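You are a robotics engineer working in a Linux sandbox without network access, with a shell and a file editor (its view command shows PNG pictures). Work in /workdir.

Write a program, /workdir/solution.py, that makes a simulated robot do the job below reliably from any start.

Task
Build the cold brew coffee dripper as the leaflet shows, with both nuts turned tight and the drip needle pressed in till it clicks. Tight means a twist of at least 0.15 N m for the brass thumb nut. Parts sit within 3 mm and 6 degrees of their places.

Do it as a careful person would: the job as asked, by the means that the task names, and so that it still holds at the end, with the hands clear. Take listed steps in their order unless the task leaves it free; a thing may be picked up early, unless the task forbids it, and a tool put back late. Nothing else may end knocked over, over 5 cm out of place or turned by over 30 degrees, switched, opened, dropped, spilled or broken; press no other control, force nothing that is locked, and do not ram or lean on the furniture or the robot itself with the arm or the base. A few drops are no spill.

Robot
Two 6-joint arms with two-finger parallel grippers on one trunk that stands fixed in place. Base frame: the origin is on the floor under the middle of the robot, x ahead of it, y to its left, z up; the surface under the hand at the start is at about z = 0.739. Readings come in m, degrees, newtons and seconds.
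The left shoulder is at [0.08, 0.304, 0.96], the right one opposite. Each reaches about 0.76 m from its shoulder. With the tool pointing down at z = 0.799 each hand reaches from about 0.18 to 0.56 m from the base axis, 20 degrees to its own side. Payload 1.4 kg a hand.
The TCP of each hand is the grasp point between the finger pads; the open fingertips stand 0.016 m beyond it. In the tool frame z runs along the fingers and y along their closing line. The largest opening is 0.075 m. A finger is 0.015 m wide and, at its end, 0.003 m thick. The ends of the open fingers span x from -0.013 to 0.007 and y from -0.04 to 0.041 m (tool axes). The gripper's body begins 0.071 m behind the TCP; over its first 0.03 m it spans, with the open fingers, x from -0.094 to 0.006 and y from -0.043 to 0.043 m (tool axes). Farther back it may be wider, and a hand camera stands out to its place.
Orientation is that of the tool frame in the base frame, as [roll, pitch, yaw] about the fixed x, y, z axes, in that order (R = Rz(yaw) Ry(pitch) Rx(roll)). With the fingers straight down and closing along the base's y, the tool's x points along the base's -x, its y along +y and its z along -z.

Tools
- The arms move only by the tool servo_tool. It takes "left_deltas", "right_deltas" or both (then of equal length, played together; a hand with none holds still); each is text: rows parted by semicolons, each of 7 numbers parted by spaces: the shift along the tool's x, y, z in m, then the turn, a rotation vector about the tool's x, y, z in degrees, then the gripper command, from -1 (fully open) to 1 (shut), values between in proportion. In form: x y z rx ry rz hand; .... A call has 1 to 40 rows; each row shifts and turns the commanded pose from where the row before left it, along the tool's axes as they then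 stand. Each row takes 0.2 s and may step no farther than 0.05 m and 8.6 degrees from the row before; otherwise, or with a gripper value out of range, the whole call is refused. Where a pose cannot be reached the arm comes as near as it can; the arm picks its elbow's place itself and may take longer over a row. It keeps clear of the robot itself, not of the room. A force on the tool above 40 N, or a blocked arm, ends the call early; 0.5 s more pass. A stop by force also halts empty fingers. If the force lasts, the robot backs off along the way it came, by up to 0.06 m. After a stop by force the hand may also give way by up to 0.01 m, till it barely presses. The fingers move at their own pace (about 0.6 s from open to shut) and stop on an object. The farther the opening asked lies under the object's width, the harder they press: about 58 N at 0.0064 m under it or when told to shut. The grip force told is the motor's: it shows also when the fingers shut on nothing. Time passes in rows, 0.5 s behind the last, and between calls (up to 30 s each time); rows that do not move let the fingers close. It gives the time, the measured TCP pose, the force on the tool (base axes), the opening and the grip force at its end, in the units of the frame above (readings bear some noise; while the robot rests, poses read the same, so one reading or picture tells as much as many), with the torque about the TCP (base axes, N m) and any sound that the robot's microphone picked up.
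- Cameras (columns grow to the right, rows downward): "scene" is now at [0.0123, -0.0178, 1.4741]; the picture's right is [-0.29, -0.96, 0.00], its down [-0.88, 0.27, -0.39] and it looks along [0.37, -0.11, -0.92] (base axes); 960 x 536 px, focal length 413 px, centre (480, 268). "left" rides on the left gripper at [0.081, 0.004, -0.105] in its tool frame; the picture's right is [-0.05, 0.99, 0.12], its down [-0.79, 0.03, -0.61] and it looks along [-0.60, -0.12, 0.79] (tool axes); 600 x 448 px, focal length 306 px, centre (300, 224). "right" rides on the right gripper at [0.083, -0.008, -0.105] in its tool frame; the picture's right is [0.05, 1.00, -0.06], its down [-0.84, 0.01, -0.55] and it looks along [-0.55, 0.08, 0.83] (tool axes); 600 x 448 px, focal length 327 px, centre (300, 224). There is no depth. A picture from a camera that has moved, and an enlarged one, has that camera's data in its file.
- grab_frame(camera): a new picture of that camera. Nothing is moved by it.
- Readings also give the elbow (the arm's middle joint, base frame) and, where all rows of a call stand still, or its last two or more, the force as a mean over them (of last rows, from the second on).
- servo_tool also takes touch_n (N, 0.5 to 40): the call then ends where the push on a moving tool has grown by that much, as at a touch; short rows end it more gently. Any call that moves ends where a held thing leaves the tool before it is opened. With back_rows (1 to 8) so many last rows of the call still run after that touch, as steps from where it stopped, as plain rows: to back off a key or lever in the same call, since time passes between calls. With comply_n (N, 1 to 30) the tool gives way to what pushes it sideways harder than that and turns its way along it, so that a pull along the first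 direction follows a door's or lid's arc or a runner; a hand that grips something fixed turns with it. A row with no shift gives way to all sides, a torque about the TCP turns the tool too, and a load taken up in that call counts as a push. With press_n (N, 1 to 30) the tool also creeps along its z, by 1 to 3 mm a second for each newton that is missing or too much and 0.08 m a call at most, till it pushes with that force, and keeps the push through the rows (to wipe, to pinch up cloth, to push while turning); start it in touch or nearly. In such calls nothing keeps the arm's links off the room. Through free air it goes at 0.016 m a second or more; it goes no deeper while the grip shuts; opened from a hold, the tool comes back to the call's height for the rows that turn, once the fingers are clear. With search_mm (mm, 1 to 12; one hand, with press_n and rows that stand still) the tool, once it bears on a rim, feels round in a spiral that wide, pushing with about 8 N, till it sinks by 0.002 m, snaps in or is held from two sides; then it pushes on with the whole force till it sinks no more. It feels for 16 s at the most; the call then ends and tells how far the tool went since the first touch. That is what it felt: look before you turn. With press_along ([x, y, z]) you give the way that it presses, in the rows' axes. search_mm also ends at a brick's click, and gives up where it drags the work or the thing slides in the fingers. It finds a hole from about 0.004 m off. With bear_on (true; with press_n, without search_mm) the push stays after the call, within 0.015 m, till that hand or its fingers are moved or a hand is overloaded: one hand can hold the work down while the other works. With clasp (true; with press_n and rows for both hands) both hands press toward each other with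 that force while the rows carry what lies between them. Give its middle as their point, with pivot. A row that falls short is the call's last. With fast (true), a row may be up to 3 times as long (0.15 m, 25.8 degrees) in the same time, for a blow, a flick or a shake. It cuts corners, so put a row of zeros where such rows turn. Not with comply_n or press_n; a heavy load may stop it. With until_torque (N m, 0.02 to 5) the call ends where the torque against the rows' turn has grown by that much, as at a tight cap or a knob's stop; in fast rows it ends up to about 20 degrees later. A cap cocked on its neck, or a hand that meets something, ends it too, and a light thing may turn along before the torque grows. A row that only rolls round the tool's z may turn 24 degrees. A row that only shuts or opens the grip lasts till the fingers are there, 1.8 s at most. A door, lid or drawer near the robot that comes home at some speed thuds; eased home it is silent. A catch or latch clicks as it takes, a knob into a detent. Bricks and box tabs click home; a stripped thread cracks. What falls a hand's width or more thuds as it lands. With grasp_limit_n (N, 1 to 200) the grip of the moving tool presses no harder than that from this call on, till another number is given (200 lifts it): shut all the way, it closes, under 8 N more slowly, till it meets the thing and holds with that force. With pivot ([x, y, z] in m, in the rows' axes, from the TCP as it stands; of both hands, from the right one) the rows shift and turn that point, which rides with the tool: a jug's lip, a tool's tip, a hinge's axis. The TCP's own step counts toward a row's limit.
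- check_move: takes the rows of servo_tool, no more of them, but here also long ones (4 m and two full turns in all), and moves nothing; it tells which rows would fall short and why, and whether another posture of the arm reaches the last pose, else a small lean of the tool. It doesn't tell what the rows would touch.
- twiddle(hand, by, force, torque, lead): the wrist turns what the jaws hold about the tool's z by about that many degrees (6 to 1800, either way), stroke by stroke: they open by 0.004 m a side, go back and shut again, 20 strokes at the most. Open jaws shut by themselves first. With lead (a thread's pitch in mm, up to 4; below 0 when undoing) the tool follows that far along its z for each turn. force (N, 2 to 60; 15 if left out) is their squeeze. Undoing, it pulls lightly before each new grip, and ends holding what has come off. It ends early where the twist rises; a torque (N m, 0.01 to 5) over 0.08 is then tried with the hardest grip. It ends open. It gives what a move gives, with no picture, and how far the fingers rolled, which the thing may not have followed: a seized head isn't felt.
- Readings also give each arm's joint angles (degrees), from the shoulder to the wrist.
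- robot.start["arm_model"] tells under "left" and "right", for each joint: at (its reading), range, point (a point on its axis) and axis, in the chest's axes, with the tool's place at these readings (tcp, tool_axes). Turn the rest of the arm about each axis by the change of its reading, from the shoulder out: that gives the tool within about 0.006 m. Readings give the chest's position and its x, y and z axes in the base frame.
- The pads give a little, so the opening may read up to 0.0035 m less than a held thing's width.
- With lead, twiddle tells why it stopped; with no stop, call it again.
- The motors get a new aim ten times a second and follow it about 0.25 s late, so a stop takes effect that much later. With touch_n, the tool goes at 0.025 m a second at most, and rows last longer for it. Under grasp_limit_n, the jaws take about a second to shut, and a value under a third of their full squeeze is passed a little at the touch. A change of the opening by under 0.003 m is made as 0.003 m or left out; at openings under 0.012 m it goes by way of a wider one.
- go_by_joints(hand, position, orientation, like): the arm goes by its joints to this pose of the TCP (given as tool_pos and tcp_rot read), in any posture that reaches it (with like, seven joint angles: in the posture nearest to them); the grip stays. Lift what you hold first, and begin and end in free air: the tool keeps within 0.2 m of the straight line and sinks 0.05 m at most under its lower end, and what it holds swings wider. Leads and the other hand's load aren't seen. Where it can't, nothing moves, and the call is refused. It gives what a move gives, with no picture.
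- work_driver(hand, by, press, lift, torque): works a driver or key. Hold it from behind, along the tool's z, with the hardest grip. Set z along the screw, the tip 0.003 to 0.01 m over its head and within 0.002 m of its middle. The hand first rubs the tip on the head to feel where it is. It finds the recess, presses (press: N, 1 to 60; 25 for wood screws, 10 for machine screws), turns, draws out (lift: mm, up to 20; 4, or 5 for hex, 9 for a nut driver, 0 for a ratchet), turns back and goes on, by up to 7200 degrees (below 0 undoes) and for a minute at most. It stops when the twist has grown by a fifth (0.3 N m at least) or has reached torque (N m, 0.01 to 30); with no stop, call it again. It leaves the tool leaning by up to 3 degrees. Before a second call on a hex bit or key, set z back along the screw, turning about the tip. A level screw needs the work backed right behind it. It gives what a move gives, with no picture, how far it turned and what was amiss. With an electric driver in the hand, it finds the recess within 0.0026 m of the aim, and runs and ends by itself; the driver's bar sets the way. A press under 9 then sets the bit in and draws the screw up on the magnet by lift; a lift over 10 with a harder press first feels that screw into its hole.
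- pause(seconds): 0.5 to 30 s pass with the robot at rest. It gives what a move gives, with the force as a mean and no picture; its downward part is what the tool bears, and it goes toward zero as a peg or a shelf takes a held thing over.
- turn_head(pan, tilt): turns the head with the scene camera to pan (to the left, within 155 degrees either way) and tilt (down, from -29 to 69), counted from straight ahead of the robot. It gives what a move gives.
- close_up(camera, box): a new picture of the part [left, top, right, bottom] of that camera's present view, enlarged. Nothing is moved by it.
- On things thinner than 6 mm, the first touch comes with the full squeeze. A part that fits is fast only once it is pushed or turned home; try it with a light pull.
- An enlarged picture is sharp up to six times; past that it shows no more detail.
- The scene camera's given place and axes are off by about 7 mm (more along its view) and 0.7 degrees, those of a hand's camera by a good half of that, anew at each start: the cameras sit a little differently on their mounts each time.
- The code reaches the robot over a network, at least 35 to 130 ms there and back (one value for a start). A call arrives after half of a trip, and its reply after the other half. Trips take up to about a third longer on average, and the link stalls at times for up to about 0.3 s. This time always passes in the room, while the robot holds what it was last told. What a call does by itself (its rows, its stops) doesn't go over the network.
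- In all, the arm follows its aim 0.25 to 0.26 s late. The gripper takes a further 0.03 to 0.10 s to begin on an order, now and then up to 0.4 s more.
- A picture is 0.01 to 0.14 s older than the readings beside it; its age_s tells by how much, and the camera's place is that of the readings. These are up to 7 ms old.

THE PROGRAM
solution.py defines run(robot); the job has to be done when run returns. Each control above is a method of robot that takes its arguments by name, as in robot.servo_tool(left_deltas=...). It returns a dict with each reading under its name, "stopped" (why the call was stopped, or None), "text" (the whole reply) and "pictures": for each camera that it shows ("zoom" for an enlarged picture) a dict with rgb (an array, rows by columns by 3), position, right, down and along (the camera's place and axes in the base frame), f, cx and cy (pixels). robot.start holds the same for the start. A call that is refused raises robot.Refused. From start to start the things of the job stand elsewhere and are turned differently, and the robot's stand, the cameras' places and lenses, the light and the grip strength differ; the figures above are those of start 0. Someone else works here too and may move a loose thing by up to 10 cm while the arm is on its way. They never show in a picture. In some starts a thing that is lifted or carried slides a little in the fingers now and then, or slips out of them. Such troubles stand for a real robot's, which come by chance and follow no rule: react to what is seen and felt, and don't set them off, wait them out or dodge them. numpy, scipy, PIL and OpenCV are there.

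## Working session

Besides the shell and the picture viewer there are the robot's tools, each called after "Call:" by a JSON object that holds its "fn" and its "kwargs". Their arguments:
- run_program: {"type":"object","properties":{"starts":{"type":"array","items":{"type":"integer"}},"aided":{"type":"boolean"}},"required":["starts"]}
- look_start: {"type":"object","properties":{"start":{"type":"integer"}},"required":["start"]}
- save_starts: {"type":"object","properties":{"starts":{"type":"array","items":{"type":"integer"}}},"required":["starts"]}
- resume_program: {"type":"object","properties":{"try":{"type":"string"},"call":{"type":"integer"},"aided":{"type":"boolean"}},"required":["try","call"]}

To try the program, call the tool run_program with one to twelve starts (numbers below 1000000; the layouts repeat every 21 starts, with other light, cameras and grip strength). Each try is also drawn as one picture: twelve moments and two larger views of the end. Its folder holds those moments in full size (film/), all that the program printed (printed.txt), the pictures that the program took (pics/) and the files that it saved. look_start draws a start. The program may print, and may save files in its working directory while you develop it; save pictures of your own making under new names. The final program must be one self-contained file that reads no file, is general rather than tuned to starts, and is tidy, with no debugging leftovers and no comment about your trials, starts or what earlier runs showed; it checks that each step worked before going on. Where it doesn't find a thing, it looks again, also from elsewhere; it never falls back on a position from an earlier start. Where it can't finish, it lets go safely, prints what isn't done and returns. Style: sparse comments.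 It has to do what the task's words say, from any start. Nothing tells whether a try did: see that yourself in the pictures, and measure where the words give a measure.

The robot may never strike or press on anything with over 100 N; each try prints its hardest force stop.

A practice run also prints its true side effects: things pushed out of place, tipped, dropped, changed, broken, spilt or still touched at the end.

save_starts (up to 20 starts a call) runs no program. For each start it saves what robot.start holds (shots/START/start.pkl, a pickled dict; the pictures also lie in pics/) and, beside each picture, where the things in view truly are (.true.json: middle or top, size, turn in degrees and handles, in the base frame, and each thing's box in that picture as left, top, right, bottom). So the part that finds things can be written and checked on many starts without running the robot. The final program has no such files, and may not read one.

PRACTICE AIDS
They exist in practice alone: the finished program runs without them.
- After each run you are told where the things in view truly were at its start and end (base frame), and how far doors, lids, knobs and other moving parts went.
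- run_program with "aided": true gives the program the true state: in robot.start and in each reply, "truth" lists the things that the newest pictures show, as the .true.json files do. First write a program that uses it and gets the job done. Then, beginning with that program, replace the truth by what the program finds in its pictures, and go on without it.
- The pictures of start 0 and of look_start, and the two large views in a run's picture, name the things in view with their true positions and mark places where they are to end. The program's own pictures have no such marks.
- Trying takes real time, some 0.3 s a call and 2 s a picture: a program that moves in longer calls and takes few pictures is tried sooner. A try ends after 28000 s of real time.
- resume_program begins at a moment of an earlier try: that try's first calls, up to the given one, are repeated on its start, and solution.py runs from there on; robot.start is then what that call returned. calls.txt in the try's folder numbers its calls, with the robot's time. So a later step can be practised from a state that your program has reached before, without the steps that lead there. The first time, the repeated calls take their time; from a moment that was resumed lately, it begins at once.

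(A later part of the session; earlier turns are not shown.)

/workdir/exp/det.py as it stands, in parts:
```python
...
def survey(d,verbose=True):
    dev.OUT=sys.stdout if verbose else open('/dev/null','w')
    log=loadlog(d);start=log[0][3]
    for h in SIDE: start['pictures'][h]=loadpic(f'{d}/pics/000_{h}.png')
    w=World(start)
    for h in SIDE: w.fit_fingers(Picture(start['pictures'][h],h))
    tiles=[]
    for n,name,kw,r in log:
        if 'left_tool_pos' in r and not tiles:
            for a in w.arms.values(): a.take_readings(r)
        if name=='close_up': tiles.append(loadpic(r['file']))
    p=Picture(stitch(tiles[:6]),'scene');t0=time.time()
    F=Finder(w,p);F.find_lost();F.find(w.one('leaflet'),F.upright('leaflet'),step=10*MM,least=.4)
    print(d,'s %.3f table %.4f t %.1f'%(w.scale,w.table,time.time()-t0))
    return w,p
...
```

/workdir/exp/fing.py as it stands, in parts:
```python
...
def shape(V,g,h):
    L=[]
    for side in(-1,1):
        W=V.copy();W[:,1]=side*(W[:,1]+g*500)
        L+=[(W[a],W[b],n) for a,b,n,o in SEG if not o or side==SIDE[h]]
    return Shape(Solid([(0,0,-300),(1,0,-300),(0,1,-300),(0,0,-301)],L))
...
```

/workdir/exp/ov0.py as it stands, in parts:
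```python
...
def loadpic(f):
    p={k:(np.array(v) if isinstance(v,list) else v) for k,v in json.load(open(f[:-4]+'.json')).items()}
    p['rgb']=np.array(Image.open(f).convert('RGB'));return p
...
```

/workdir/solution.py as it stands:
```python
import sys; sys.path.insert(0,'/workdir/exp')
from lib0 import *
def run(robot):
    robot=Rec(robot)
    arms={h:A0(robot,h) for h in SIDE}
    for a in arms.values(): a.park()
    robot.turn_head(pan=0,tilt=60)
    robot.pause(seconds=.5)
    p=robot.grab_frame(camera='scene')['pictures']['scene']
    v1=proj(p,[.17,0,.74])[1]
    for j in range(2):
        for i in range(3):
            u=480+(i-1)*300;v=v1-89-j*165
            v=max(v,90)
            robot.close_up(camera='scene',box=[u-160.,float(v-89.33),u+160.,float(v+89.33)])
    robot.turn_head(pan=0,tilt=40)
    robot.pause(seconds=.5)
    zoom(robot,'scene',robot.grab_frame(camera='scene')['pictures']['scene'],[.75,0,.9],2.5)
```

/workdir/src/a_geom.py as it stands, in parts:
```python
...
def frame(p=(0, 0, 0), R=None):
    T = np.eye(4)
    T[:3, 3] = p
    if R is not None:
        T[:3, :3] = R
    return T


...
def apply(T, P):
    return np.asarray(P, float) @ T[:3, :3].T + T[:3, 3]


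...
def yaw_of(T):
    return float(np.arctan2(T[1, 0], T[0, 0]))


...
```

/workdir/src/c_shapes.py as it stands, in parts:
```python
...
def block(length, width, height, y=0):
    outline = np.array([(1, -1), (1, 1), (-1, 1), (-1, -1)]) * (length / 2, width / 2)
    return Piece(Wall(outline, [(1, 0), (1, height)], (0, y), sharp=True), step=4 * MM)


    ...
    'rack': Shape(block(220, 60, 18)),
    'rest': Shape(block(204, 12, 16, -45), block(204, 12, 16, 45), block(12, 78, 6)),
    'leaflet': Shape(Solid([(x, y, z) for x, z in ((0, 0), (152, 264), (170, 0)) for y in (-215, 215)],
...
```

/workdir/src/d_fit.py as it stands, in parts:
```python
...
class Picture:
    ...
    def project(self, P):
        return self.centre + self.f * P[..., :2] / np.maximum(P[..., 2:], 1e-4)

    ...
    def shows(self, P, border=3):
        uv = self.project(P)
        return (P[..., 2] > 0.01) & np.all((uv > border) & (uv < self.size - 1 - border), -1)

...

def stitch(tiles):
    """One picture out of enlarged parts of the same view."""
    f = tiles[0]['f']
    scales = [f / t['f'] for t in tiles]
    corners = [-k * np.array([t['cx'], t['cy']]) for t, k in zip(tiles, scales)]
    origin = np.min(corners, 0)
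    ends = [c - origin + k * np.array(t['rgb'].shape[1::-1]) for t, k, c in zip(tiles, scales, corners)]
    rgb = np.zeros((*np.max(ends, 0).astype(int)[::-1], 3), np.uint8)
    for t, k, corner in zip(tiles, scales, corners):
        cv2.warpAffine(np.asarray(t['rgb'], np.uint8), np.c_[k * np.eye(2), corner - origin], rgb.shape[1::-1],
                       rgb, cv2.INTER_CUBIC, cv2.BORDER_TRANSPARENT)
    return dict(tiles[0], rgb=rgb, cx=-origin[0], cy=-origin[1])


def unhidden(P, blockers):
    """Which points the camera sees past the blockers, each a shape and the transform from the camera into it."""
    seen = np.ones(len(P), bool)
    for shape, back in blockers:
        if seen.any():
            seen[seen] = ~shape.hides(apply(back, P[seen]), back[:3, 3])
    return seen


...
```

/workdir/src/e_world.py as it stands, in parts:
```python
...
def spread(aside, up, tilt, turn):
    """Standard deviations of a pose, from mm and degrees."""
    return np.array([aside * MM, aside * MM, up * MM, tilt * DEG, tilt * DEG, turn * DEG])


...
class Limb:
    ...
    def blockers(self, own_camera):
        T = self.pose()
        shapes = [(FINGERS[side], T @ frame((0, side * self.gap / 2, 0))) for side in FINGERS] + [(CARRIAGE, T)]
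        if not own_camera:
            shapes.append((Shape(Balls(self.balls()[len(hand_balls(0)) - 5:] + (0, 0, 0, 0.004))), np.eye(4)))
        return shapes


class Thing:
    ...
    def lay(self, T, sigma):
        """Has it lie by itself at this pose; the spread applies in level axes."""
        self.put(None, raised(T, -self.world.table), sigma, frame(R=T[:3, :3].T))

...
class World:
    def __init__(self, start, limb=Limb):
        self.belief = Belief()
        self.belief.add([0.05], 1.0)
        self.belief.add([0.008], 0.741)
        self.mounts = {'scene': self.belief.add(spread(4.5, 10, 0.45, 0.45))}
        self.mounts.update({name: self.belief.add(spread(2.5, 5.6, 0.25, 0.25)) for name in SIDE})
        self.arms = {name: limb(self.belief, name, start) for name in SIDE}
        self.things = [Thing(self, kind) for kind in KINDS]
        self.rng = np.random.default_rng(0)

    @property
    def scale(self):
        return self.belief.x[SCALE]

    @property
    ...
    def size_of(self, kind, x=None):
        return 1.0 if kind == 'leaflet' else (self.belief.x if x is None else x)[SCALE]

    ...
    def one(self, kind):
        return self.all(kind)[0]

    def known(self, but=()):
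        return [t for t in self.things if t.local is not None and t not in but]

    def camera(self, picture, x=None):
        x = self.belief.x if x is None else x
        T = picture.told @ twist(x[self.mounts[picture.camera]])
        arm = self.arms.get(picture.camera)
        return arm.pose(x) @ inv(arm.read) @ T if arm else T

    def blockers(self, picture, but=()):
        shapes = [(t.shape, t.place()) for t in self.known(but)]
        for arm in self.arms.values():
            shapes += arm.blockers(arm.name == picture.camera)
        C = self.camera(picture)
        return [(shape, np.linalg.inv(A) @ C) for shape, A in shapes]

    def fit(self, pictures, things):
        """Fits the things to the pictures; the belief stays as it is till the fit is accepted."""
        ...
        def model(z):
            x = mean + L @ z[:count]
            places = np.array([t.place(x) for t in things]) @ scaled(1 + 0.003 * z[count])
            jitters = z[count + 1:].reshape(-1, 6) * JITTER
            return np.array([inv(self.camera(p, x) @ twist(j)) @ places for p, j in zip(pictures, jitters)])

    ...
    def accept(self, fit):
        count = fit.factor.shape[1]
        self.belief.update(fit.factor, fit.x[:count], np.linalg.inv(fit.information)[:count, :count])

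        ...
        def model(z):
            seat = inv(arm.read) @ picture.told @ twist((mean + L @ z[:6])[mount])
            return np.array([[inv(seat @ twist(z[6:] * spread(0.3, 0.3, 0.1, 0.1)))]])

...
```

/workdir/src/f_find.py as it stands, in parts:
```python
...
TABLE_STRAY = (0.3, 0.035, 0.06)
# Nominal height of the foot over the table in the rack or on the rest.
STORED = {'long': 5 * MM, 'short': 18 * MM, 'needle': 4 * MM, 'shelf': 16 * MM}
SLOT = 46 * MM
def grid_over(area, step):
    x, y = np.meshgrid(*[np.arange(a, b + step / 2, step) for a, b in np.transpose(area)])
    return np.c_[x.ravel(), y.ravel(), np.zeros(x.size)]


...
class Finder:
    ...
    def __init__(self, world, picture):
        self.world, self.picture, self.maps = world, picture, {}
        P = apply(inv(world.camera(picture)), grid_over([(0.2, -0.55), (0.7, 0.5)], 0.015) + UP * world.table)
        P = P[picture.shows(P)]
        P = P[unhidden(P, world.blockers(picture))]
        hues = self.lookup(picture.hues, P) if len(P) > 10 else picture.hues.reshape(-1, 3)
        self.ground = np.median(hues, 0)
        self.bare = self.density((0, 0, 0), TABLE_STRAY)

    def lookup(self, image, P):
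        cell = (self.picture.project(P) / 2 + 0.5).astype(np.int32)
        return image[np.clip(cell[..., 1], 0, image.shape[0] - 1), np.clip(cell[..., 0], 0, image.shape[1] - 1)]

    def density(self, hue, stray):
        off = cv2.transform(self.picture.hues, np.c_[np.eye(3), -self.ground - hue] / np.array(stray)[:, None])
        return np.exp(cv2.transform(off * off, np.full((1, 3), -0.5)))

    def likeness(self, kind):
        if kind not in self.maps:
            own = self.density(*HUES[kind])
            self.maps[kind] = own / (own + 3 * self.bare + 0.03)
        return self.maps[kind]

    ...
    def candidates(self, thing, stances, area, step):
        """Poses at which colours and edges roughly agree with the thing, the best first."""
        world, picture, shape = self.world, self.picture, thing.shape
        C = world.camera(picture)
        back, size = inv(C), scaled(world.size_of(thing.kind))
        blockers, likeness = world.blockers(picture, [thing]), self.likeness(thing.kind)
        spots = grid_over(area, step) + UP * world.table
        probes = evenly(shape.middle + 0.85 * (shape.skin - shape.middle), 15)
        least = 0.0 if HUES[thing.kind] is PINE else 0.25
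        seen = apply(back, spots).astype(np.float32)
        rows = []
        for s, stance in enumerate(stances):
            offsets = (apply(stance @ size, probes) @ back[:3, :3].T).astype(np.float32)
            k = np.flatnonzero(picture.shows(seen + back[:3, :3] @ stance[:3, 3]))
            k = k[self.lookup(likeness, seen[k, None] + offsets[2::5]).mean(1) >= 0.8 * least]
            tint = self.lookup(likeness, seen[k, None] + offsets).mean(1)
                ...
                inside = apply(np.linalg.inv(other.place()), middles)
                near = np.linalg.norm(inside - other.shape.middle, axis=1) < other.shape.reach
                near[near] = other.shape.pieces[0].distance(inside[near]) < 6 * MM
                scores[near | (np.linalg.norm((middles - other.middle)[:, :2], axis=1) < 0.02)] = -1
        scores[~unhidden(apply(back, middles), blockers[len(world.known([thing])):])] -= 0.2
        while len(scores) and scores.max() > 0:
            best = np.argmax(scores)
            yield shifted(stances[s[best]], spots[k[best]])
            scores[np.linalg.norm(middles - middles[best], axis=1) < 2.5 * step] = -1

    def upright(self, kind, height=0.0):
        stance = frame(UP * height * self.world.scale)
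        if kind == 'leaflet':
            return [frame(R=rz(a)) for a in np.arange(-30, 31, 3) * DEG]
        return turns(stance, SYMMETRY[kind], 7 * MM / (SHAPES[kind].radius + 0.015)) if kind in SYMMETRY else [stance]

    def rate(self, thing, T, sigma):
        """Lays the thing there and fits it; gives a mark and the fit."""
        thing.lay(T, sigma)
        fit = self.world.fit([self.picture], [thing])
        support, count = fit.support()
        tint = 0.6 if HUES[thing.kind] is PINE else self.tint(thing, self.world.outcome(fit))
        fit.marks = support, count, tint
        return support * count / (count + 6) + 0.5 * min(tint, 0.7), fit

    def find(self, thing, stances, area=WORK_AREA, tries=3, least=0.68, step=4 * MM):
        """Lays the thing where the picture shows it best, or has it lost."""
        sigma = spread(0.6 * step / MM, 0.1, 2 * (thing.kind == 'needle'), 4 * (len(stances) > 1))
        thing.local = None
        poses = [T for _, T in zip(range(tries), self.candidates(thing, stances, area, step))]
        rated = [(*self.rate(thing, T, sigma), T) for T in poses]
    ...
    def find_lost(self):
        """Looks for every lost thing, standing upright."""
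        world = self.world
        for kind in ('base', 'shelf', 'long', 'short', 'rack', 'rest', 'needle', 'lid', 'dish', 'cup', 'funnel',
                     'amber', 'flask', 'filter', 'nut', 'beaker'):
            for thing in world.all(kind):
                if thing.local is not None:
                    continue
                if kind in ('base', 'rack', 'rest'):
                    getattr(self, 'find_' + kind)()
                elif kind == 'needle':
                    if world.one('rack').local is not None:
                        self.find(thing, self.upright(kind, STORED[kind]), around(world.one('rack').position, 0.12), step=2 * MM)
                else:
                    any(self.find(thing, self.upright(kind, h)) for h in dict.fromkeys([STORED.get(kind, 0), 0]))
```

View /workdir/pics/a.png

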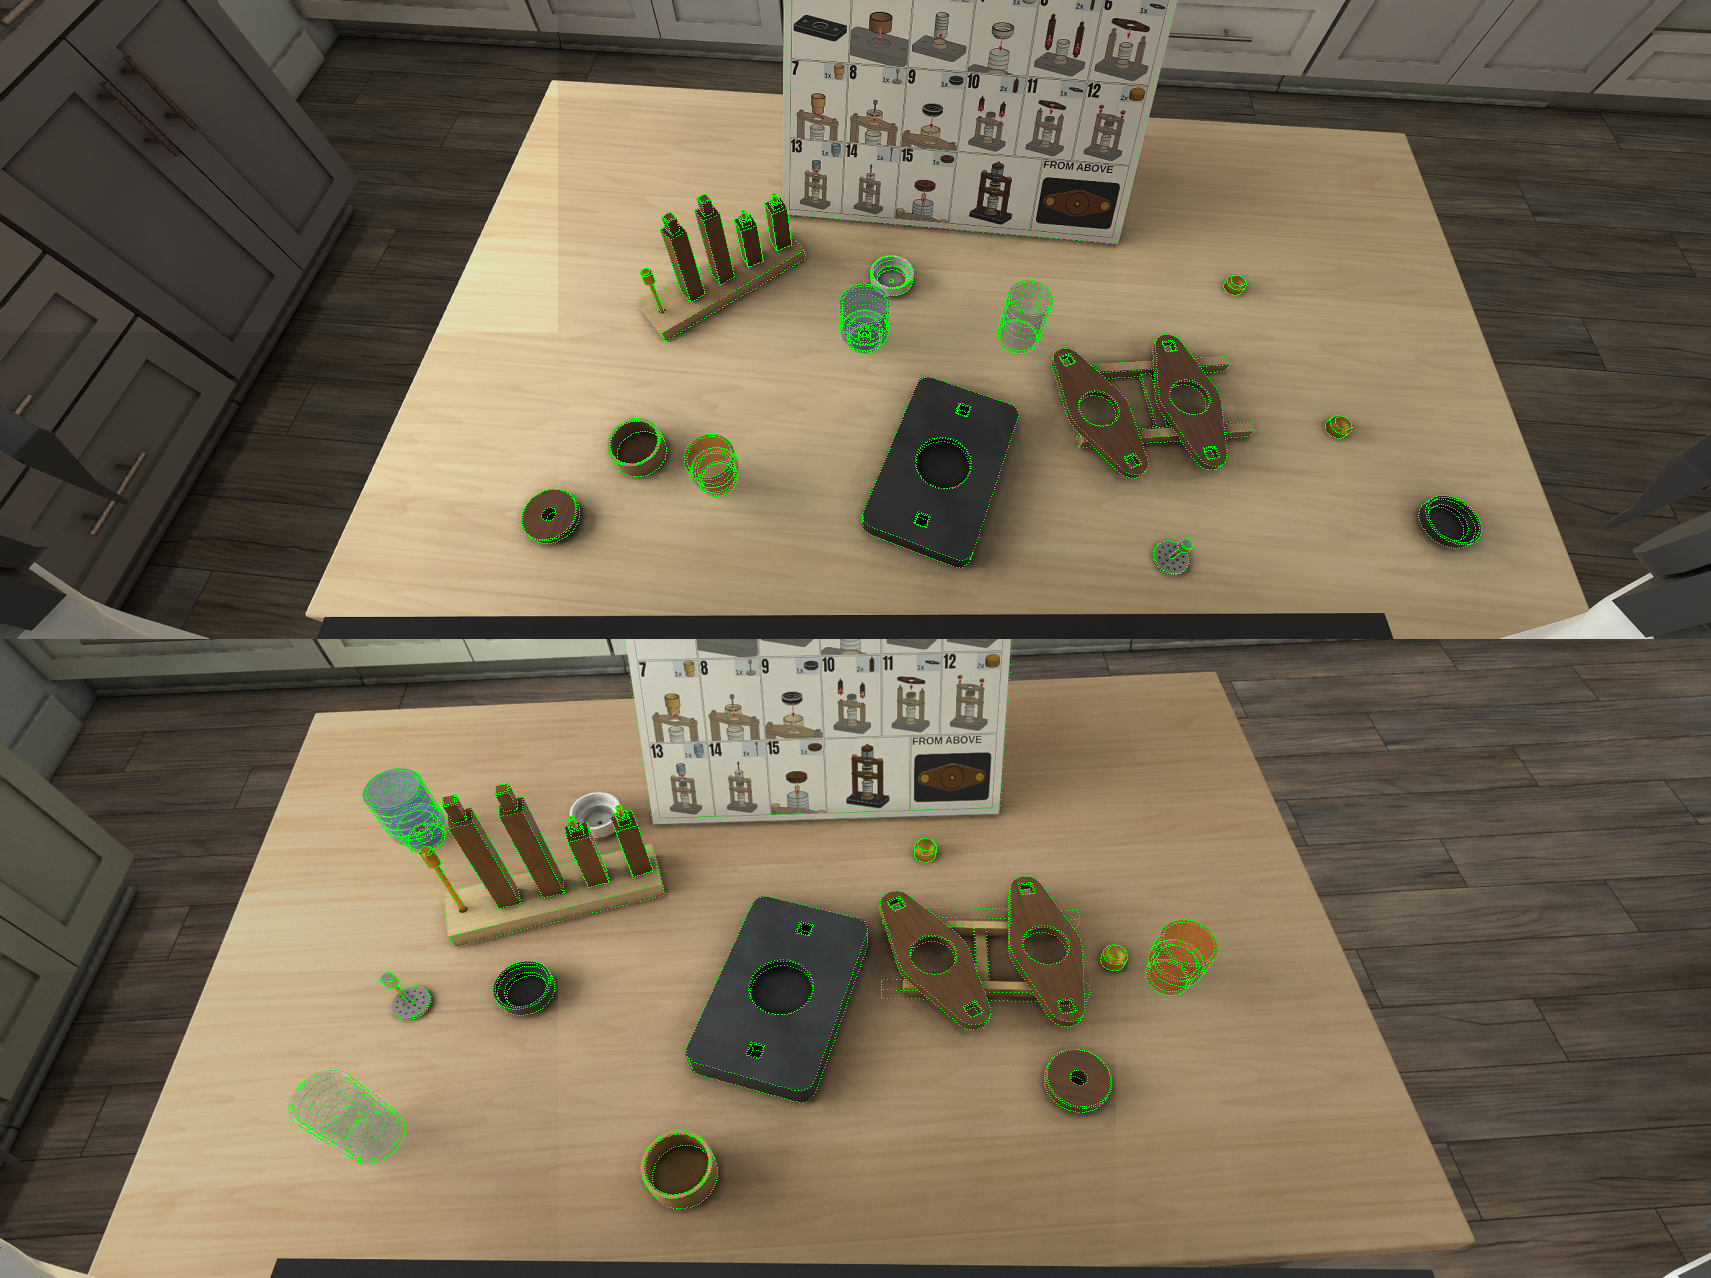

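```bash
cd /workdir && python - <<'E'
def sub(f,*pairs):
    s=open(f).read()
    for a,b in pairs:
        assert s.count(a)==1,(f,a,s.count(a))
        s=s.replace(a,b)
    open(f,'w').write(s)
open('tools/ed.py','w').write('''def sub(f,*pairs):
    f='/workdir/'+f;s=open(f).read()
    for a,b in pairs:
        assert s.count(a)==1,(f,a,s.count(a))
        s=s.replace(a,b)
    open(f,'w').write(s)
def cut(f,a,b,new):
    """replace from marker a up to (not including) marker b; b=None -> end"""
    f='/workdir/'+f;s=open(f).read();assert s.count(a)==1,(f,a,s.count(a));i=s.index(a);j=len(s) if b is None else s.index(b,i+1)
    open(f,'w').write(s[:i]+new+s[j:])
''')
import sys;sys.path.insert(0,'tools')
from ed import *
sub('src/c_shapes.py',("block(204, 12, 16, -45), block(204, 12, 16, 45), block(12, 78, 6)","block(190, 11, 15.3, -42), block(190, 11, 15.3, 42), block(11, 73, 6)"))
sub('src/e_world.py',("1.0 if kind == 'leaflet' else","1.0 if kind in ('leaflet', 'rest') else"),("TRUNK = ","FITTINGS = ('rack', 'rest', 'leaflet')\nTRUNK = "))
cut('src/d_fit.py','def stitch(','def unhidden','''def stitch(whole, tiles):
    """One picture out of enlarged parts of the whole view, with that view's exposure."""
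    f = tiles[0]['f']
    corners = [-f / t['f'] * np.array([t['cx'], t['cy']]) for t in tiles]
    origin = np.min(corners, 0)
    ends = [c - origin + f / t['f'] * np.array(t['rgb'].shape[1::-1]) for t, c in zip(tiles, corners)]
    rgb = np.zeros((*np.max(ends, 0).astype(int)[::-1], 3), np.uint8)
    for t, corner in zip(tiles, corners):
        part, shrink = np.asarray(t['rgb'], np.uint8), whole['f'] / t['f']
        u, v = np.maximum(corner * whole['f'] / f + (whole['cx'], whole['cy']), 0).round().astype(int)
        same = whole['rgb'][v:v + round(part.shape[0] * shrink), u:u + round(part.shape[1] * shrink)]
        part = cv2.transform(part, np.diag(same.mean((0, 1)) / part.mean((0, 1))))
        cv2.warpAffine(part, np.c_[f / t['f'] * np.eye(2), corner - origin], rgb.shape[1::-1],
                       rgb, cv2.INTER_CUBIC, cv2.BORDER_TRANSPARENT)
    return dict(tiles[0], rgb=rgb, cx=-origin[0], cy=-origin[1])


''')
sub('src/f_find.py',
("""# Nominal height of the foot over the table in the rack or on the rest.
STORED = {'long': 5 * MM, 'short': 18 * MM, 'needle': 4 * MM, 'shelf': 16 * MM}""","""# Where parts are stored, and how high their foot is over the table there.
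STORED = {'long': ('rack', 5 * MM), 'short': ('rack', 18 * MM), 'needle': ('rack', 4 * MM), 'shelf': ('rest', 15.3 * MM)}"""),
("""        self.bare = self.density((0, 0, 0), TABLE_STRAY)
""","""        self.bare = self.density((0, 0, 0), TABLE_STRAY)

    def find_table(self):
        step = 0.01
        area = np.array([(0.2, -1.0), (1.0, 1.0)])
        spots = grid_over(area, step) + UP * self.world.table
        P = apply(inv(self.world.camera(self.picture)), spots)
        bare = (self.lookup(self.bare, P) > 0.1) & self.picture.shows(P)
        bare = cv2.morphologyEx(bare.reshape(round(2 / step) + 1, -1).astype(np.uint8), cv2.MORPH_OPEN, np.ones((3, 3)))
        labels, stats = cv2.connectedComponentsWithStats(bare)[1:3]
        top = spots[labels.ravel() == 1 + np.argmax(stats[1:, cv2.CC_STAT_AREA]), :2]
        self.world.table_edges = ConvexHull(np.vstack([top, top - (0.06, 0)])).equations
"""),
("""        blockers, likeness = world.blockers(picture, [thing]), self.likeness(thing.kind)
        spots = grid_over(area, step) + UP * world.table
""","""        blockers, likeness = world.blockers(picture, [thing]), self.likeness(thing.kind).copy()
        for other in world.known([thing]):
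            corners = apply(back, other.corners)
            if other.kind not in ('rack', 'rest', 'beaker', 'filter') and corners[:, 2].min() > 0.03:
                cv2.fillConvexPoly(likeness, cv2.convexHull((picture.project(corners) / 2).astype(np.int32)), 0.15)
        spots = grid_over(area, step) + UP * world.table
        spots = spots[world.inside_table(spots) > -0.01]
        if not len(spots):
            return
"""),
("axis=1) < 2.5 * step] = -1","axis=1) < max(2.5 * step, min(0.6 * shape.radius, 0.018))] = -1"),
("""    def upright(self, kind, height=0.0):
        stance = frame(UP * height * self.world.scale)
""","""    def upright(self, kind, stored=False):
        stance = frame(UP * STORED[kind][1] * self.world.size_of(STORED[kind][0])) if stored else frame()
"""),
("""        thing.lay(T, sigma)
        self.world.accept(fit)
        return True
""","""        thing.lay(T, sigma)
        if thing.kind in FITTINGS:
            seen = fit.model(fit.x)[0, 0]
            T = self.world.camera(self.picture) @ seen
            thing.lay(frame((*T[:2, 3], self.world.table), rz(yaw_of(T))), spread(2, 0, 0, 1))
        else:
            self.world.accept(fit)
        return True

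    def find_leaflet(self):
        return self.find(self.world.one('leaflet'), self.upright('leaflet'), step=10 * MM, least=0.8)
"""),
("for kind in ('base', 'shelf',","for kind in ('base', 'leaflet', 'shelf',"),
("if kind in ('base', 'rack', 'rest'):","if kind in ('base', *FITTINGS):"),
("self.upright(kind, STORED[kind])","self.upright(kind, True)"),
("for h in dict.fromkeys([STORED.get(kind, 0), 0]))","for stored in dict.fromkeys([kind in STORED, False]))"),
("self.upright(kind, h)","self.upright(kind, stored)"),
)
sub('src/e_world.py',("""        self.rng = np.random.default_rng(0)
""","""        self.rng = np.random.default_rng(0)
        self.table_edges = None

    def inside_table(self, P):
        return -np.max(P[..., :2] @ self.table_edges[:, :2].T + self.table_edges[:, 2], -1)
"""))
sub('exp/det.py',("stitch(tiles[:6])","stitch(whole,tiles[:6])"),("        if name=='close_up'","        if name=='grab_frame' and not tiles: whole=loadpic(r['file'])\n        if name=='close_up'"),("F.find_lost();F.find(w.one('leaflet'),F.upright('leaflet'),step=10*MM,least=.4)","F.find_table();F.find_lost()"))
E
python exp/det.py runs/010_start106 | grep -v "long\|short\|shelf" | cut -c1-130; cp solution.py exp/collect.py
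```

```text
 find base 1.14 (0.79 595 0.95) [456.  78.] 1.14 (0.79 595 0.95) [480.  70.] 1.14 (0.79 595 0.95) [432.  86.]
 find leaflet 1.28 (0.98 113 0.72) [720.  40.] 1.12 (0.83 90 0.86) [860.  60.] 1.27 (0.96 114 0.72) [750.  30.]
 find rack 0.99 (0.71 196 0.60) [592. 341.] 0.79 (0.51 195 0.60) [600. 317.] 0.81 (0.53 181 0.60) [584. 369.]
 find rest 0.87 (0.59 169 0.60) [ 501. -136.] 0.67 (0.38 185 0.60) [ 509. -116.] 0.71 (0.42 190 0.60) [ 501. -156.]
 find needle 1.15 (0.86 136 0.66) [571. 440.] 1.17 (0.86 136 0.69) [575. 444.] 1.12 (0.84 137 0.64) [581. 448.]
 find lid 1.15 (0.81 262 0.94) [ 356. -218.] 0.87 (0.58 261 0.60) [272. 170.] 0.81 (0.48 261 0.69) [256. 158.]
 find dish 1.12 (0.79 333 0.93) [468. 354.] 0.80 (0.66 230 0.31) [712. 314.] 1.12 (0.79 333 0.92) [456. 342.]
 find cup 1.16 (0.82 365 0.92) [264. 162.] 0.76 (0.48 359 0.58) [ 504. -354.] 0.76 (0.42 365 0.85) [248. 150.]
 find funnel 1.14 (0.81 260 0.84) [708. 314.] 0.84 (0.49 354 0.82) [332. 510.] 0.67 (0.48 355 0.39) [744. 570.]
 find amber 0.93 (0.58 734 0.96) [ 480. -334.] 0.64 (0.29 734 0.76) [ 504. -354.] 0.64 (0.30 734 0.76) [ 468. -322.]
 find flask 1.00 (0.65 1024 0.88) [688. 522.] 0.85 (0.50 1000 0.86) [672. 510.] 0.78 (0.43 1044 0.79) [708. 538.]
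 find filter 1.13 (0.80 199 0.73) [452. 470.] 1.12 (0.79 199 0.76) [460. 478.] 0.64 (0.29 199 0.83) [300. 462.]
 find nut 1.04 (0.72 118 0.93) [656. -82.] 1.02 (0.70 122 0.94) [ 504. -278.] 0.90 (0.58 118 0.78) [644. -82.]
 find nut 1.02 (0.70 122 0.94) [ 504. -278.] 1.02 (0.70 122 0.93) [ 492. -274.] 1.02 (0.70 122 0.92) [ 512. -286.]
 find beaker 0.84 (0.49 698 0.91) [304. 466.] 0.67 (0.33 698 0.79) [296. 450.] 0.68 (0.33 698 0.83) [316. 482.]
runs/010_start106 s 1.065 table 0.7500 t 7.7
```

Call:
{"fn": "run_program", "kwargs": {"starts": [107,108,109,110,111,112,113,114,115,116], "aided": true}}

```text
start 107: the program ran to its end; ended at 11 s after 15 calls; force stops 0; side effects: none; picture: runs/011_start107/film.png
truly, at the start (base frame, m): dripper base middle [0.36, 0.052, 0.757], turned -87.0 degrees; long post middle [0.605, 0.218, 0.829], turned 86.0 degrees; short post middle [0.608, 0.171, 0.809], turned -4.0 degrees; long post middle [0.601, 0.265, 0.829], turned -90.0 degrees; short post middle [0.612, 0.124, 0.809], turned 6.0 degrees; dripper shelf middle [0.358, -0.154, 0.766], turned -166.0 degrees; dripper shelf middle [0.379, -0.271, 0.766], turned -161.0 degrees; cork cup middle [0.558, -0.26, 0.76], turned -155.0 degrees; coffee beaker middle [0.438, 0.294, 0.787], turned 84.0 degrees; beaker funnel middle [0.558, -0.421, 0.755], turned -98.0 degrees; amber grounds glass middle [0.333, 0.206, 0.776], turned -107.0 degrees; steel filter middle [0.551, 0.413, 0.769], turned -80.0 degrees; shower dish middle [0.537, 0.046, 0.753], turned 113.0 degrees; blue water flask middle [0.516, -0.147, 0.783], turned -97.0 degrees; flask lid middle [0.327, 0.409, 0.752], turned -162.0 degrees; brass thumb nut middle [0.407, -0.47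, 0.752], turned -122.0 degrees
truly, at the end (base frame, m): dripper base middle [0.36, 0.052, 0.757], turned -87.0 degrees; long post middle [0.605, 0.218, 0.829], turned 86.0 degrees; short post middle [0.608, 0.171, 0.809], turned -4.0 degrees; long post middle [0.601, 0.265, 0.829], turned -90.0 degrees; short post middle [0.612, 0.124, 0.809], turned 6.0 degrees; dripper shelf middle [0.358, -0.154, 0.766], turned -166.0 degrees; dripper shelf middle [0.379, -0.271, 0.766], turned -161.0 degrees; cork cup middle [0.558, -0.26, 0.76], turned -155.0 degrees; coffee beaker middle [0.438, 0.294, 0.787], turned 84.0 degrees; beaker funnel middle [0.558, -0.421, 0.755], turned -98.0 degrees; amber grounds glass middle [0.333, 0.206, 0.776], turned -107.0 degrees; steel filter middle [0.551, 0.413, 0.769], turned -80.0 degrees; shower dish middle [0.537, 0.046, 0.753], turned 113.0 degrees; blue water flask middle [0.516, -0.147, 0.783], turned -97.0 degrees; flask lid middle [0.327, 0.409, 0.752], turned -162.0 degrees; brass thumb nut middle [0.407, -0.47, 0.752], turned -122.0 degrees

start 108: the program ran to its end; ended at 11 s after 15 calls; force stops 0; side effects: none; picture: runs/011_start108/film.png
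truly, at the start (base frame, m): dripper base middle [0.414, 0.225, 0.752], turned -99.0 degrees; long post middle [0.571, 0.521, 0.818], turned 96.0 degrees; long post middle [0.567, 0.564, 0.818], turned -167.0 degrees; short post middle [0.578, 0.435, 0.8], turned 84.0 degrees; dripper shelf middle [0.437, 0.076, 0.76], turned 154.0 degrees; dripper shelf middle [0.433, -0.058, 0.76], turned 0.0 degrees; cork cup middle [0.261, 0.57, 0.755], turned 171.0 degrees; coffee beaker middle [0.393, 0.367, 0.78], turned 24.0 degrees; beaker funnel middle [0.643, -0.035, 0.751], turned 33.0 degrees; amber grounds glass middle [0.452, 0.402, 0.769], turned 154.0 degrees; steel filter middle [0.582, 0.275, 0.763], turned -39.0 degrees; shower dish middle [0.339, 0.52, 0.748], turned 106.0 degrees; blue water flask middle [0.592, 0.18, 0.776], turned 140.0 degrees; flask lid middle [0.566, -0.245, 0.747], turned -30.0 degrees; brass thumb nut middle [0.28, -0.034, 0.748], turned -11.0 degrees; brass thumb nut middle [0.341, -0.242, 0.748], turned 17.0 degrees
truly, at the end (base frame, m): dripper base middle [0.414, 0.225, 0.752], turned -99.0 degrees; long post middle [0.571, 0.521, 0.818], turned 96.0 degrees; short post middle [0.574, 0.478, 0.8], turned 180.0 degrees; long post middle [0.567, 0.564, 0.818], turned -167.0 degrees; short post middle [0.578, 0.435, 0.8], turned 84.0 degrees; dripper shelf middle [0.437, 0.076, 0.76], turned 154.0 degrees; dripper shelf middle [0.433, -0.058, 0.76], turned 0.0 degrees; cork cup middle [0.261, 0.57, 0.755], turned 171.0 degrees; coffee beaker middle [0.393, 0.367, 0.78], turned 24.0 degrees; beaker funnel middle [0.643, -0.035, 0.751], turned 33.0 degrees; amber grounds glass middle [0.452, 0.402, 0.769], turned 154.0 degrees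; steel filter middle [0.582, 0.275, 0.763], turned -39.0 degrees; shower dish middle [0.339, 0.52, 0.748], turned 106.0 degrees; blue water flask middle [0.592, 0.18, 0.776], turned 140.0 degrees; flask lid middle [0.566, -0.245, 0.747], turned -30.0 degrees; brass thumb nut middle [0.28, -0.034, 0.748], turned -11.0 degrees

start 109: the program ran to its end; ended at 11 s after 15 calls; force stops 0; side effects: none; picture: runs/011_start109/film.png
truly, at the start (base frame, m): dripper base middle [0.427, -0.089, 0.761], turned -152.0 degrees; long post middle [0.607, 0.18, 0.828], turned -3.0 degrees; short post middle [0.609, 0.137, 0.81], turned 92.0 degrees; long post middle [0.605, 0.224, 0.828], turned 92.0 degrees; short post middle [0.611, 0.093, 0.81], turned 103.0 degrees; dripper shelf middle [0.577, -0.223, 0.769], turned 176.0 degrees; dripper shelf middle [0.602, -0.329, 0.769], turned -17.0 degrees; cork cup middle [0.413, 0.379, 0.764], turned 114.0 degrees; coffee beaker middle [0.597, 0.378, 0.789], turned -179.0 degrees; beaker funnel middle [0.399, 0.055, 0.76], turned 62.0 degrees; amber grounds glass middle [0.252, 0.335, 0.779], turned -116.0 degrees; steel filter middle [0.406, 0.141, 0.773], turned -161.0 degrees; shower dish middle [0.341, -0.506, 0.757], turned 48.0 degrees; blue water flask middle [0.505, -0.42, 0.785], turned 75.0 degrees; flask lid middle [0.294, 0.026, 0.756], turned 46.0 degrees; brass thumb nut middle [0.575, -0.423, 0.756], turned 60.0 degrees
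truly, at the end (base frame, m): dripper base middle [0.427, -0.089, 0.761], turned -152.0 degrees; long post middle [0.607, 0.18, 0.828], turned -3.0 degrees; short post middle [0.609, 0.137, 0.81], turned 92.0 degrees; long post middle [0.605, 0.224, 0.828], turned 92.0 degrees; short post middle [0.611, 0.093, 0.81], turned 103.0 degrees; dripper shelf middle [0.577, -0.223, 0.769], turned 176.0 degrees; dripper shelf middle [0.602, -0.329, 0.769], turned -17.0 degrees; cork cup middle [0.413, 0.379, 0.764], turned 114.0 degrees; coffee beaker middle [0.597, 0.378, 0.789], turned -179.0 degrees; beaker funnel middle [0.399, 0.055, 0.76], turned 62.0 degrees; amber grounds glass middle [0.252, 0.335, 0.779], turned -116.0 degrees; steel filter middle [0.406, 0.141, 0.773], turned -161.0 degrees; shower dish middle [0.341, -0.506, 0.757], turned 48.0 degrees; blue water flask middle [0.505, -0.42, 0.785], turned 75.0 degrees; flask lid middle [0.294, 0.026, 0.756], turned 46.0 degrees; brass thumb nut middle [0.575, -0.423, 0.756], turned 60.0 degrees

start 110: the program ran to its end; ended at 12 s after 15 calls; force stops 0; side effects: none; picture: runs/011_start110/film.png
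truly, at the start (base frame, m): dripper base middle [0.447, -0.061, 0.755], turned -99.0 degrees; long post middle [0.633, 0.191, 0.821], turned 95.0 degrees; short post middle [0.642, 0.149, 0.803], turned 112.0 degrees; long post middle [0.624, 0.233, 0.821], turned -165.0 degrees; short post middle [0.652, 0.107, 0.803], turned 14.0 degrees; dripper shelf middle [0.567, -0.21, 0.763], turned 162.0 degrees; dripper shelf middle [0.562, -0.324, 0.763], turned -175.0 degrees; cork cup middle [0.254, -0.321, 0.758], turned 163.0 degrees; coffee beaker middle [0.527, 0.156, 0.783], turned 31.0 degrees; beaker funnel middle [0.579, 0.013, 0.754], turned 150.0 degrees; amber grounds glass middle [0.613, -0.052, 0.773], turned 19.0 degrees; steel filter middle [0.381, 0.279, 0.767], turned -72.0 degrees; shower dish middle [0.395, 0.357, 0.752], turned 37.0 degrees; blue water flask middle [0.512, 0.285, 0.779], turned -147.0 degrees; flask lid middle [0.305, 0.119, 0.751], turned 91.0 degrees; brass thumb nut middle [0.402, -0.457, 0.751], turned -91.0 degrees
truly, at the end (base frame, m): dripper base middle [0.447, -0.061, 0.755], turned -99.0 degrees; long post middle [0.633, 0.191, 0.821], turned 95.0 degrees; short post middle [0.642, 0.149, 0.803], turned 112.0 degrees; long post middle [0.624, 0.233, 0.821], turned -165.0 degrees; short post middle [0.652, 0.107, 0.803], turned 14.0 degrees; dripper shelf middle [0.567, -0.21, 0.763], turned 162.0 degrees; dripper shelf middle [0.562, -0.324, 0.763], turned -175.0 degrees; cork cup middle [0.254, -0.321, 0.758], turned 163.0 degrees; coffee beaker middle [0.527, 0.156, 0.783], turned 31.0 degrees; beaker funnel middle [0.579, 0.013, 0.754], turned 150.0 degrees; amber grounds glass middle [0.613, -0.052, 0.773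], turned 19.0 degrees; steel filter middle [0.381, 0.279, 0.767], turned -72.0 degrees; shower dish middle [0.395, 0.357, 0.752], turned 37.0 degrees; blue water flask middle [0.512, 0.285, 0.779], turned -147.0 degrees; flask lid middle [0.305, 0.119, 0.751], turned 91.0 degrees; brass thumb nut middle [0.402, -0.457, 0.751], turned -91.0 degrees

start 111: the program ran to its end; ended at 16 s after 15 calls; force stops 0; side effects: none; picture: runs/011_start111/film.png
truly, at the start (base frame, m): dripper base middle [0.502, 0.082, 0.761], turned 18.0 degrees; long post middle [0.589, 0.378, 0.836], turned -2.0 degrees; short post middle [0.586, 0.329, 0.815], turned -105.0 degrees; long post middle [0.593, 0.426, 0.836], turned 177.0 degrees; short post middle [0.582, 0.281, 0.815], turned 5.0 degrees; dripper shelf middle [0.447, -0.09, 0.763], turned -16.0 degrees; dripper shelf middle [0.435, -0.182, 0.768], turned -25.0 degrees; cork cup middle [0.271, 0.3, 0.764], turned -158.0 degrees; coffee beaker middle [0.41, 0.282, 0.792], turned 23.0 degrees; beaker funnel middle [0.196, -0.018, 0.76], turned 12.0 degrees; amber grounds glass middle [0.71, 0.478, 0.781], turned -52.0 degrees; steel filter middle [0.571, -0.125, 0.774], turned -152.0 degrees; shower dish middle [0.273, 0.444, 0.757], turned -29.0 degrees; blue water flask middle [0.365, 0.389, 0.788], turned 168.0 degrees; flask lid middle [0.316, 0.154, 0.756], turned 84.0 degrees; brass thumb nut middle [0.293, -0.044, 0.756], turned -75.0 degrees
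truly, at the end (base frame, m): dripper base middle [0.502, 0.082, 0.761], turned 18.0 degrees; long post middle [0.589, 0.378, 0.836], turned -2.0 degrees; short post middle [0.586, 0.329, 0.815], turned -105.0 degrees; long post middle [0.593, 0.426, 0.836], turned 177.0 degrees; short post middle [0.582, 0.281, 0.815], turned 5.0 degrees; dripper shelf middle [0.447, -0.09, 0.763], turned -16.0 degrees; dripper shelf middle [0.435, -0.182, 0.768], turned -25.0 degrees; cork cup middle [0.271, 0.3, 0.764], turned -158.0 degrees; coffee beaker middle [0.41, 0.282, 0.792], turned 23.0 degrees; beaker funnel middle [0.196, -0.018, 0.76], turned 12.0 degrees; amber grounds glass middle [0.71, 0.478, 0.781], turned -52.0 degrees; steel filter middle [0.571, -0.125, 0.774], turned -152.0 degrees; shower dish middle [0.273, 0.444, 0.757], turned -29.0 degrees; blue water flask middle [0.365, 0.389, 0.788], turned 168.0 degrees; flask lid middle [0.316, 0.154, 0.756], turned 84.0 degrees; brass thumb nut middle [0.293, -0.044, 0.756], turned -75.0 degrees

start 112: the program ran to its end; ended at 12 s after 15 calls; force stops 0; side effects: none; picture: runs/011_start112/film.png
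truly, at the start (base frame, m): dripper base middle [0.503, 0.043, 0.753], turned 120.0 degrees; long post middle [0.596, 0.278, 0.821], turned -27.0 degrees; short post middle [0.595, 0.225, 0.802], turned -19.0 degrees; long post middle [0.611, 0.32, 0.821], turned -27.0 degrees; short post middle [0.568, 0.195, 0.802], turned 71.0 degrees; dripper shelf middle [0.521, -0.164, 0.761], turned -170.0 degrees; dripper shelf middle [0.507, -0.266, 0.761], turned 43.0 degrees; cork cup middle [0.427, 0.297, 0.756], turned 7.0 degrees; coffee beaker middle [0.371, 0.473, 0.782], turned -4.0 degrees; beaker funnel middle [0.407, 0.217, 0.752], turned 175.0 degrees; amber grounds glass middle [0.33, 0.128, 0.771], turned 165.0 degrees; steel filter middle [0.642, -0.108, 0.765], turned 42.0 degrees; shower dish middle [0.483, -0.384, 0.75], turned -148.0 degrees; blue water flask middle [0.255, 0.34, 0.778], turned 82.0 degrees; flask lid middle [0.604, 0.46, 0.749], turned -125.0 degrees; brass thumb nut middle [0.343, -0.007, 0.749], turned 37.0 degrees
truly, at the end (base frame, m): dripper base middle [0.503, 0.043, 0.753], turned 120.0 degrees; long post middle [0.596, 0.278, 0.821], turned -27.0 degrees; short post middle [0.595, 0.225, 0.802], turned -19.0 degrees; long post middle [0.611, 0.32, 0.821], turned -27.0 degrees; short post middle [0.568, 0.195, 0.802], turned 71.0 degrees; dripper shelf middle [0.521, -0.164, 0.761], turned -170.0 degrees; dripper shelf middle [0.507, -0.266, 0.761], turned 43.0 degrees; cork cup middle [0.427, 0.297, 0.756], turned 7.0 degrees; coffee beaker middle [0.371, 0.473, 0.782], turned -4.0 degrees; beaker funnel middle [0.407, 0.217, 0.752], turned 175.0 degrees; amber grounds glass middle [0.33, 0.128, 0.771], turned 165.0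 degrees; steel filter middle [0.642, -0.108, 0.765], turned 42.0 degrees; shower dish middle [0.483, -0.384, 0.75], turned -148.0 degrees; blue water flask middle [0.255, 0.34, 0.778], turned 82.0 degrees; flask lid middle [0.604, 0.46, 0.749], turned -125.0 degrees; brass thumb nut middle [0.343, -0.007, 0.749], turned 37.0 degrees

start 113: the program ran to its end; ended at 14 s after 15 calls; force stops 0; side effects: none; picture: runs/011_start113/film.png
truly, at the start (base frame, m): dripper base middle [0.345, 0.289, 0.757], turned 2.0 degrees; long post middle [0.565, 0.423, 0.833], turned -98.0 degrees; short post middle [0.566, 0.373, 0.812], turned -79.0 degrees; long post middle [0.565, 0.472, 0.833], turned -8.0 degrees; short post middle [0.566, 0.324, 0.812], turned -100.0 degrees; dripper shelf middle [0.332, 0.026, 0.758], turned 5.0 degrees; dripper shelf middle [0.334, -0.084, 0.764], turned -5.0 degrees; cork cup middle [0.566, 0.238, 0.761], turned 109.0 degrees; coffee beaker middle [0.529, 0.168, 0.789], turned -148.0 degrees; beaker funnel middle [0.495, 0.586, 0.756], turned -107.0 degrees; amber grounds glass middle [0.448, 0.46, 0.777], turned 2.0 degrees; steel filter middle [0.301, 0.396, 0.77], turned -53.0 degrees; shower dish middle [0.64, 0.589, 0.753], turned -153.0 degrees; flask lid middle [0.588, 0.053, 0.752], turned 135.0 degrees; brass thumb nut middle [0.512, -0.064, 0.752], turned -74.0 degrees; brass thumb nut middle [0.495, -0.327, 0.752], turned 89.0 degrees
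truly, at the end (base frame, m): dripper base middle [0.345, 0.289, 0.757], turned 2.0 degrees; long post middle [0.565, 0.423, 0.833], turned -98.0 degrees; short post middle [0.566, 0.373, 0.812], turned -79.0 degrees; long post middle [0.565, 0.472, 0.833], turned -8.0 degrees; short post middle [0.566, 0.324, 0.812], turned -100.0 degrees; dripper shelf middle [0.332, 0.026, 0.758], turned 5.0 degrees; dripper shelf middle [0.334, -0.084, 0.764], turned -5.0 degrees; cork cup middle [0.566, 0.238, 0.761], turned 109.0 degrees; coffee beaker middle [0.529, 0.168, 0.789], turned -148.0 degrees; beaker funnel middle [0.495, 0.586, 0.756], turned -107.0 degrees; amber grounds glass middle [0.448, 0.46, 0.777], turned 2.0 degrees; steel filter middle [0.301, 0.396, 0.77], turned -53.0 degrees; shower dish middle [0.64, 0.589, 0.753], turned -153.0 degrees; blue water flask middle [0.6, -0.222, 0.785], turned 40.0 degrees; flask lid middle [0.588, 0.053, 0.752], turned 135.0 degrees; brass thumb nut middle [0.512, -0.064, 0.752], turned -74.0 degrees

start 114: the program ran to its end; ended at 15 s after 15 calls; force stops 0; side effects: none; picture: runs/011_start114/film.png
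truly, at the start (base frame, m): dripper base middle [0.489, 0.151, 0.761], turned 175.0 degrees; long post middle [0.564, 0.423, 0.836], turned 88.0 degrees; short post middle [0.563, 0.375, 0.815], turned -81.0 degrees; long post middle [0.566, 0.472, 0.836], turned -94.0 degrees; short post middle [0.562, 0.326, 0.815], turned -81.0 degrees; dripper shelf middle [0.477, -0.018, 0.768], turned 6.0 degrees; dripper shelf middle [0.48, -0.117, 0.764], turned -2.0 degrees; cork cup middle [0.222, 0.352, 0.764], turned 135.0 degrees; coffee beaker middle [0.39, 0.458, 0.792], turned 79.0 degrees; beaker funnel middle [0.43, 0.355, 0.759], turned -41.0 degrees; amber grounds glass middle [0.627, -0.283, 0.781], turned -32.0 degrees; steel filter middle [0.449, 0.67, 0.774], turned 156.0 degrees; shower dish middle [0.321, -0.025, 0.757], turned -112.0 degrees; blue water flask middle [0.309, 0.298, 0.788], turned -23.0 degrees; flask lid middle [0.267, 0.523, 0.756], turned -157.0 degrees; brass thumb nut middle [0.617, -0.14, 0.756], turned -92.0 degrees
truly, at the end (base frame, m): dripper base middle [0.489, 0.151, 0.761], turned 175.0 degrees; long post middle [0.564, 0.423, 0.836], turned 88.0 degrees; short post middle [0.563, 0.375, 0.815], turned -81.0 degrees; long post middle [0.566, 0.472, 0.836], turned -94.0 degrees; short post middle [0.562, 0.326, 0.815], turned -81.0 degrees; dripper shelf middle [0.477, -0.018, 0.768], turned 6.0 degrees; dripper shelf middle [0.48, -0.117, 0.764], turned -2.0 degrees; cork cup middle [0.222, 0.352, 0.764], turned 135.0 degrees; coffee beaker middle [0.39, 0.458, 0.792], turned 79.0 degrees; beaker funnel middle [0.43, 0.355, 0.759], turned -41.0 degrees; amber grounds glass middle [0.627, -0.283, 0.781], turned -32.0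 degrees; steel filter middle [0.449, 0.67, 0.774], turned 156.0 degrees; shower dish middle [0.321, -0.025, 0.757], turned -112.0 degrees; blue water flask middle [0.309, 0.298, 0.788], turned -23.0 degrees; flask lid middle [0.267, 0.523, 0.756], turned -157.0 degrees; brass thumb nut middle [0.617, -0.14, 0.756], turned -92.0 degrees

start 115: the program ran to its end; ended at 11 s after 15 calls; force stops 0; side effects: none; picture: runs/011_start115/film.png
truly, at the start (base frame, m): dripper base middle [0.499, 0.187, 0.762], turned -100.0 degrees; long post middle [0.521, 0.414, 0.828], turned 0.0 degrees; short post middle [0.524, 0.371, 0.809], turned -75.0 degrees; short post middle [0.527, 0.328, 0.809], turned -89.0 degrees; dripper shelf middle [0.474, 0.042, 0.771], turned -155.0 degrees; dripper shelf middle [0.495, -0.088, 0.771], turned -12.0 degrees; cork cup middle [0.426, 0.514, 0.765], turned 32.0 degrees; coffee beaker middle [0.309, 0.403, 0.789], turned -149.0 degrees; beaker funnel middle [0.632, 0.194, 0.761], turned 25.0 degrees; amber grounds glass middle [0.332, 0.174, 0.779], turned 13.0 degrees; steel filter middle [0.744, -0.163, 0.773], turned -123.0 degrees; shower dish middle [0.55, 0.64, 0.758], turned -176.0 degrees; blue water flask middle [0.634, 0.295, 0.786], turned -126.0 degrees; flask lid middle [0.671, 0.0, 0.757], turned 40.0 degrees; brass thumb nut middle [0.659, -0.102, 0.757], turned -60.0 degrees; brass thumb nut middle [0.552, -0.182, 0.757], turned -163.0 degrees
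truly, at the end (base frame, m): dripper base middle [0.499, 0.187, 0.762], turned -100.0 degrees; long post middle [0.521, 0.414, 0.828], turned 0.0 degrees; short post middle [0.524, 0.371, 0.809], turned -75.0 degrees; long post middle [0.518, 0.456, 0.828], turned -94.0 degrees; short post middle [0.527, 0.328, 0.809], turned -89.0 degrees; dripper shelf middle [0.474, 0.042, 0.771], turned -155.0 degrees; dripper shelf middle [0.495, -0.088, 0.771], turned -12.0 degrees; cork cup middle [0.426, 0.514, 0.765], turned 32.0 degrees; coffee beaker middle [0.309, 0.403, 0.789], turned -149.0 degrees; beaker funnel middle [0.632, 0.194, 0.761], turned 25.0 degrees; amber grounds glass middle [0.332, 0.174, 0.779], turned 13.0 degrees; steel filter middle [0.744, -0.163, 0.773], turned -123.0 degrees; shower dish middle [0.55, 0.64, 0.758], turned -176.0 degrees; blue water flask middle [0.634, 0.295, 0.786], turned -126.0 degrees; flask lid middle [0.671, 0.0, 0.757], turned 40.0 degrees; brass thumb nut middle [0.659, -0.102, 0.757], turned -60.0 degrees

start 116: the program ran to its end; ended at 12 s after 15 calls; force stops 0; side effects: none; picture: runs/011_start116/film.png
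truly, at the start (base frame, m): dripper base middle [0.347, -0.034, 0.748], turned -42.0 degrees; long post middle [0.558, 0.13, 0.82], turned 107.0 degrees; short post middle [0.572, 0.084, 0.8], turned -84.0 degrees; long post middle [0.545, 0.175, 0.82], turned -66.0 degrees; short post middle [0.585, 0.039, 0.8], turned 12.0 degrees; dripper shelf middle [0.444, -0.22, 0.757], turned 20.0 degrees; dripper shelf middle [0.435, -0.345, 0.757], turned 16.0 degrees; cork cup middle [0.372, 0.188, 0.751], turned 174.0 degrees; coffee beaker middle [0.3, 0.194, 0.778], turned -69.0 degrees; beaker funnel middle [0.371, 0.351, 0.746], turned -131.0 degrees; amber grounds glass middle [0.565, -0.153, 0.767], turned -80.0 degrees; steel filter middle [0.73, -0.386, 0.76], turned -129.0 degrees; shower dish middle [0.576, 0.368, 0.744], turned -93.0 degrees; blue water flask middle [0.52, -0.011, 0.774], turned -118.0 degrees; flask lid middle [0.587, -0.441, 0.743], turned -104.0 degrees; brass thumb nut middle [0.578, -0.234, 0.743], turned -79.0 degrees
truly, at the end (base frame, m): dripper base middle [0.347, -0.034, 0.748], turned -42.0 degrees; long post middle [0.558, 0.13, 0.82], turned 107.0 degrees; short post middle [0.572, 0.084, 0.8], turned -84.0 degrees; long post middle [0.545, 0.175, 0.82], turned -66.0 degrees; short post middle [0.585, 0.039, 0.8], turned 12.0 degrees; dripper shelf middle [0.444, -0.22, 0.757], turned 20.0 degrees; dripper shelf middle [0.435, -0.345, 0.757], turned 16.0 degrees; cork cup middle [0.372, 0.188, 0.751], turned 174.0 degrees; coffee beaker middle [0.3, 0.194, 0.778], turned -69.0 degrees; beaker funnel middle [0.371, 0.351, 0.746], turned -131.0 degrees; amber grounds glass middle [0.565, -0.153, 0.767], turned -80.0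 degrees; steel filter middle [0.73, -0.386, 0.76], turned -129.0 degrees; shower dish middle [0.576, 0.368, 0.744], turned -93.0 degrees; blue water flask middle [0.52, -0.011, 0.774], turned -118.0 degrees; flask lid middle [0.587, -0.441, 0.743], turned -104.0 degrees; brass thumb nut middle [0.578, -0.234, 0.743], turned -79.0 degrees
```

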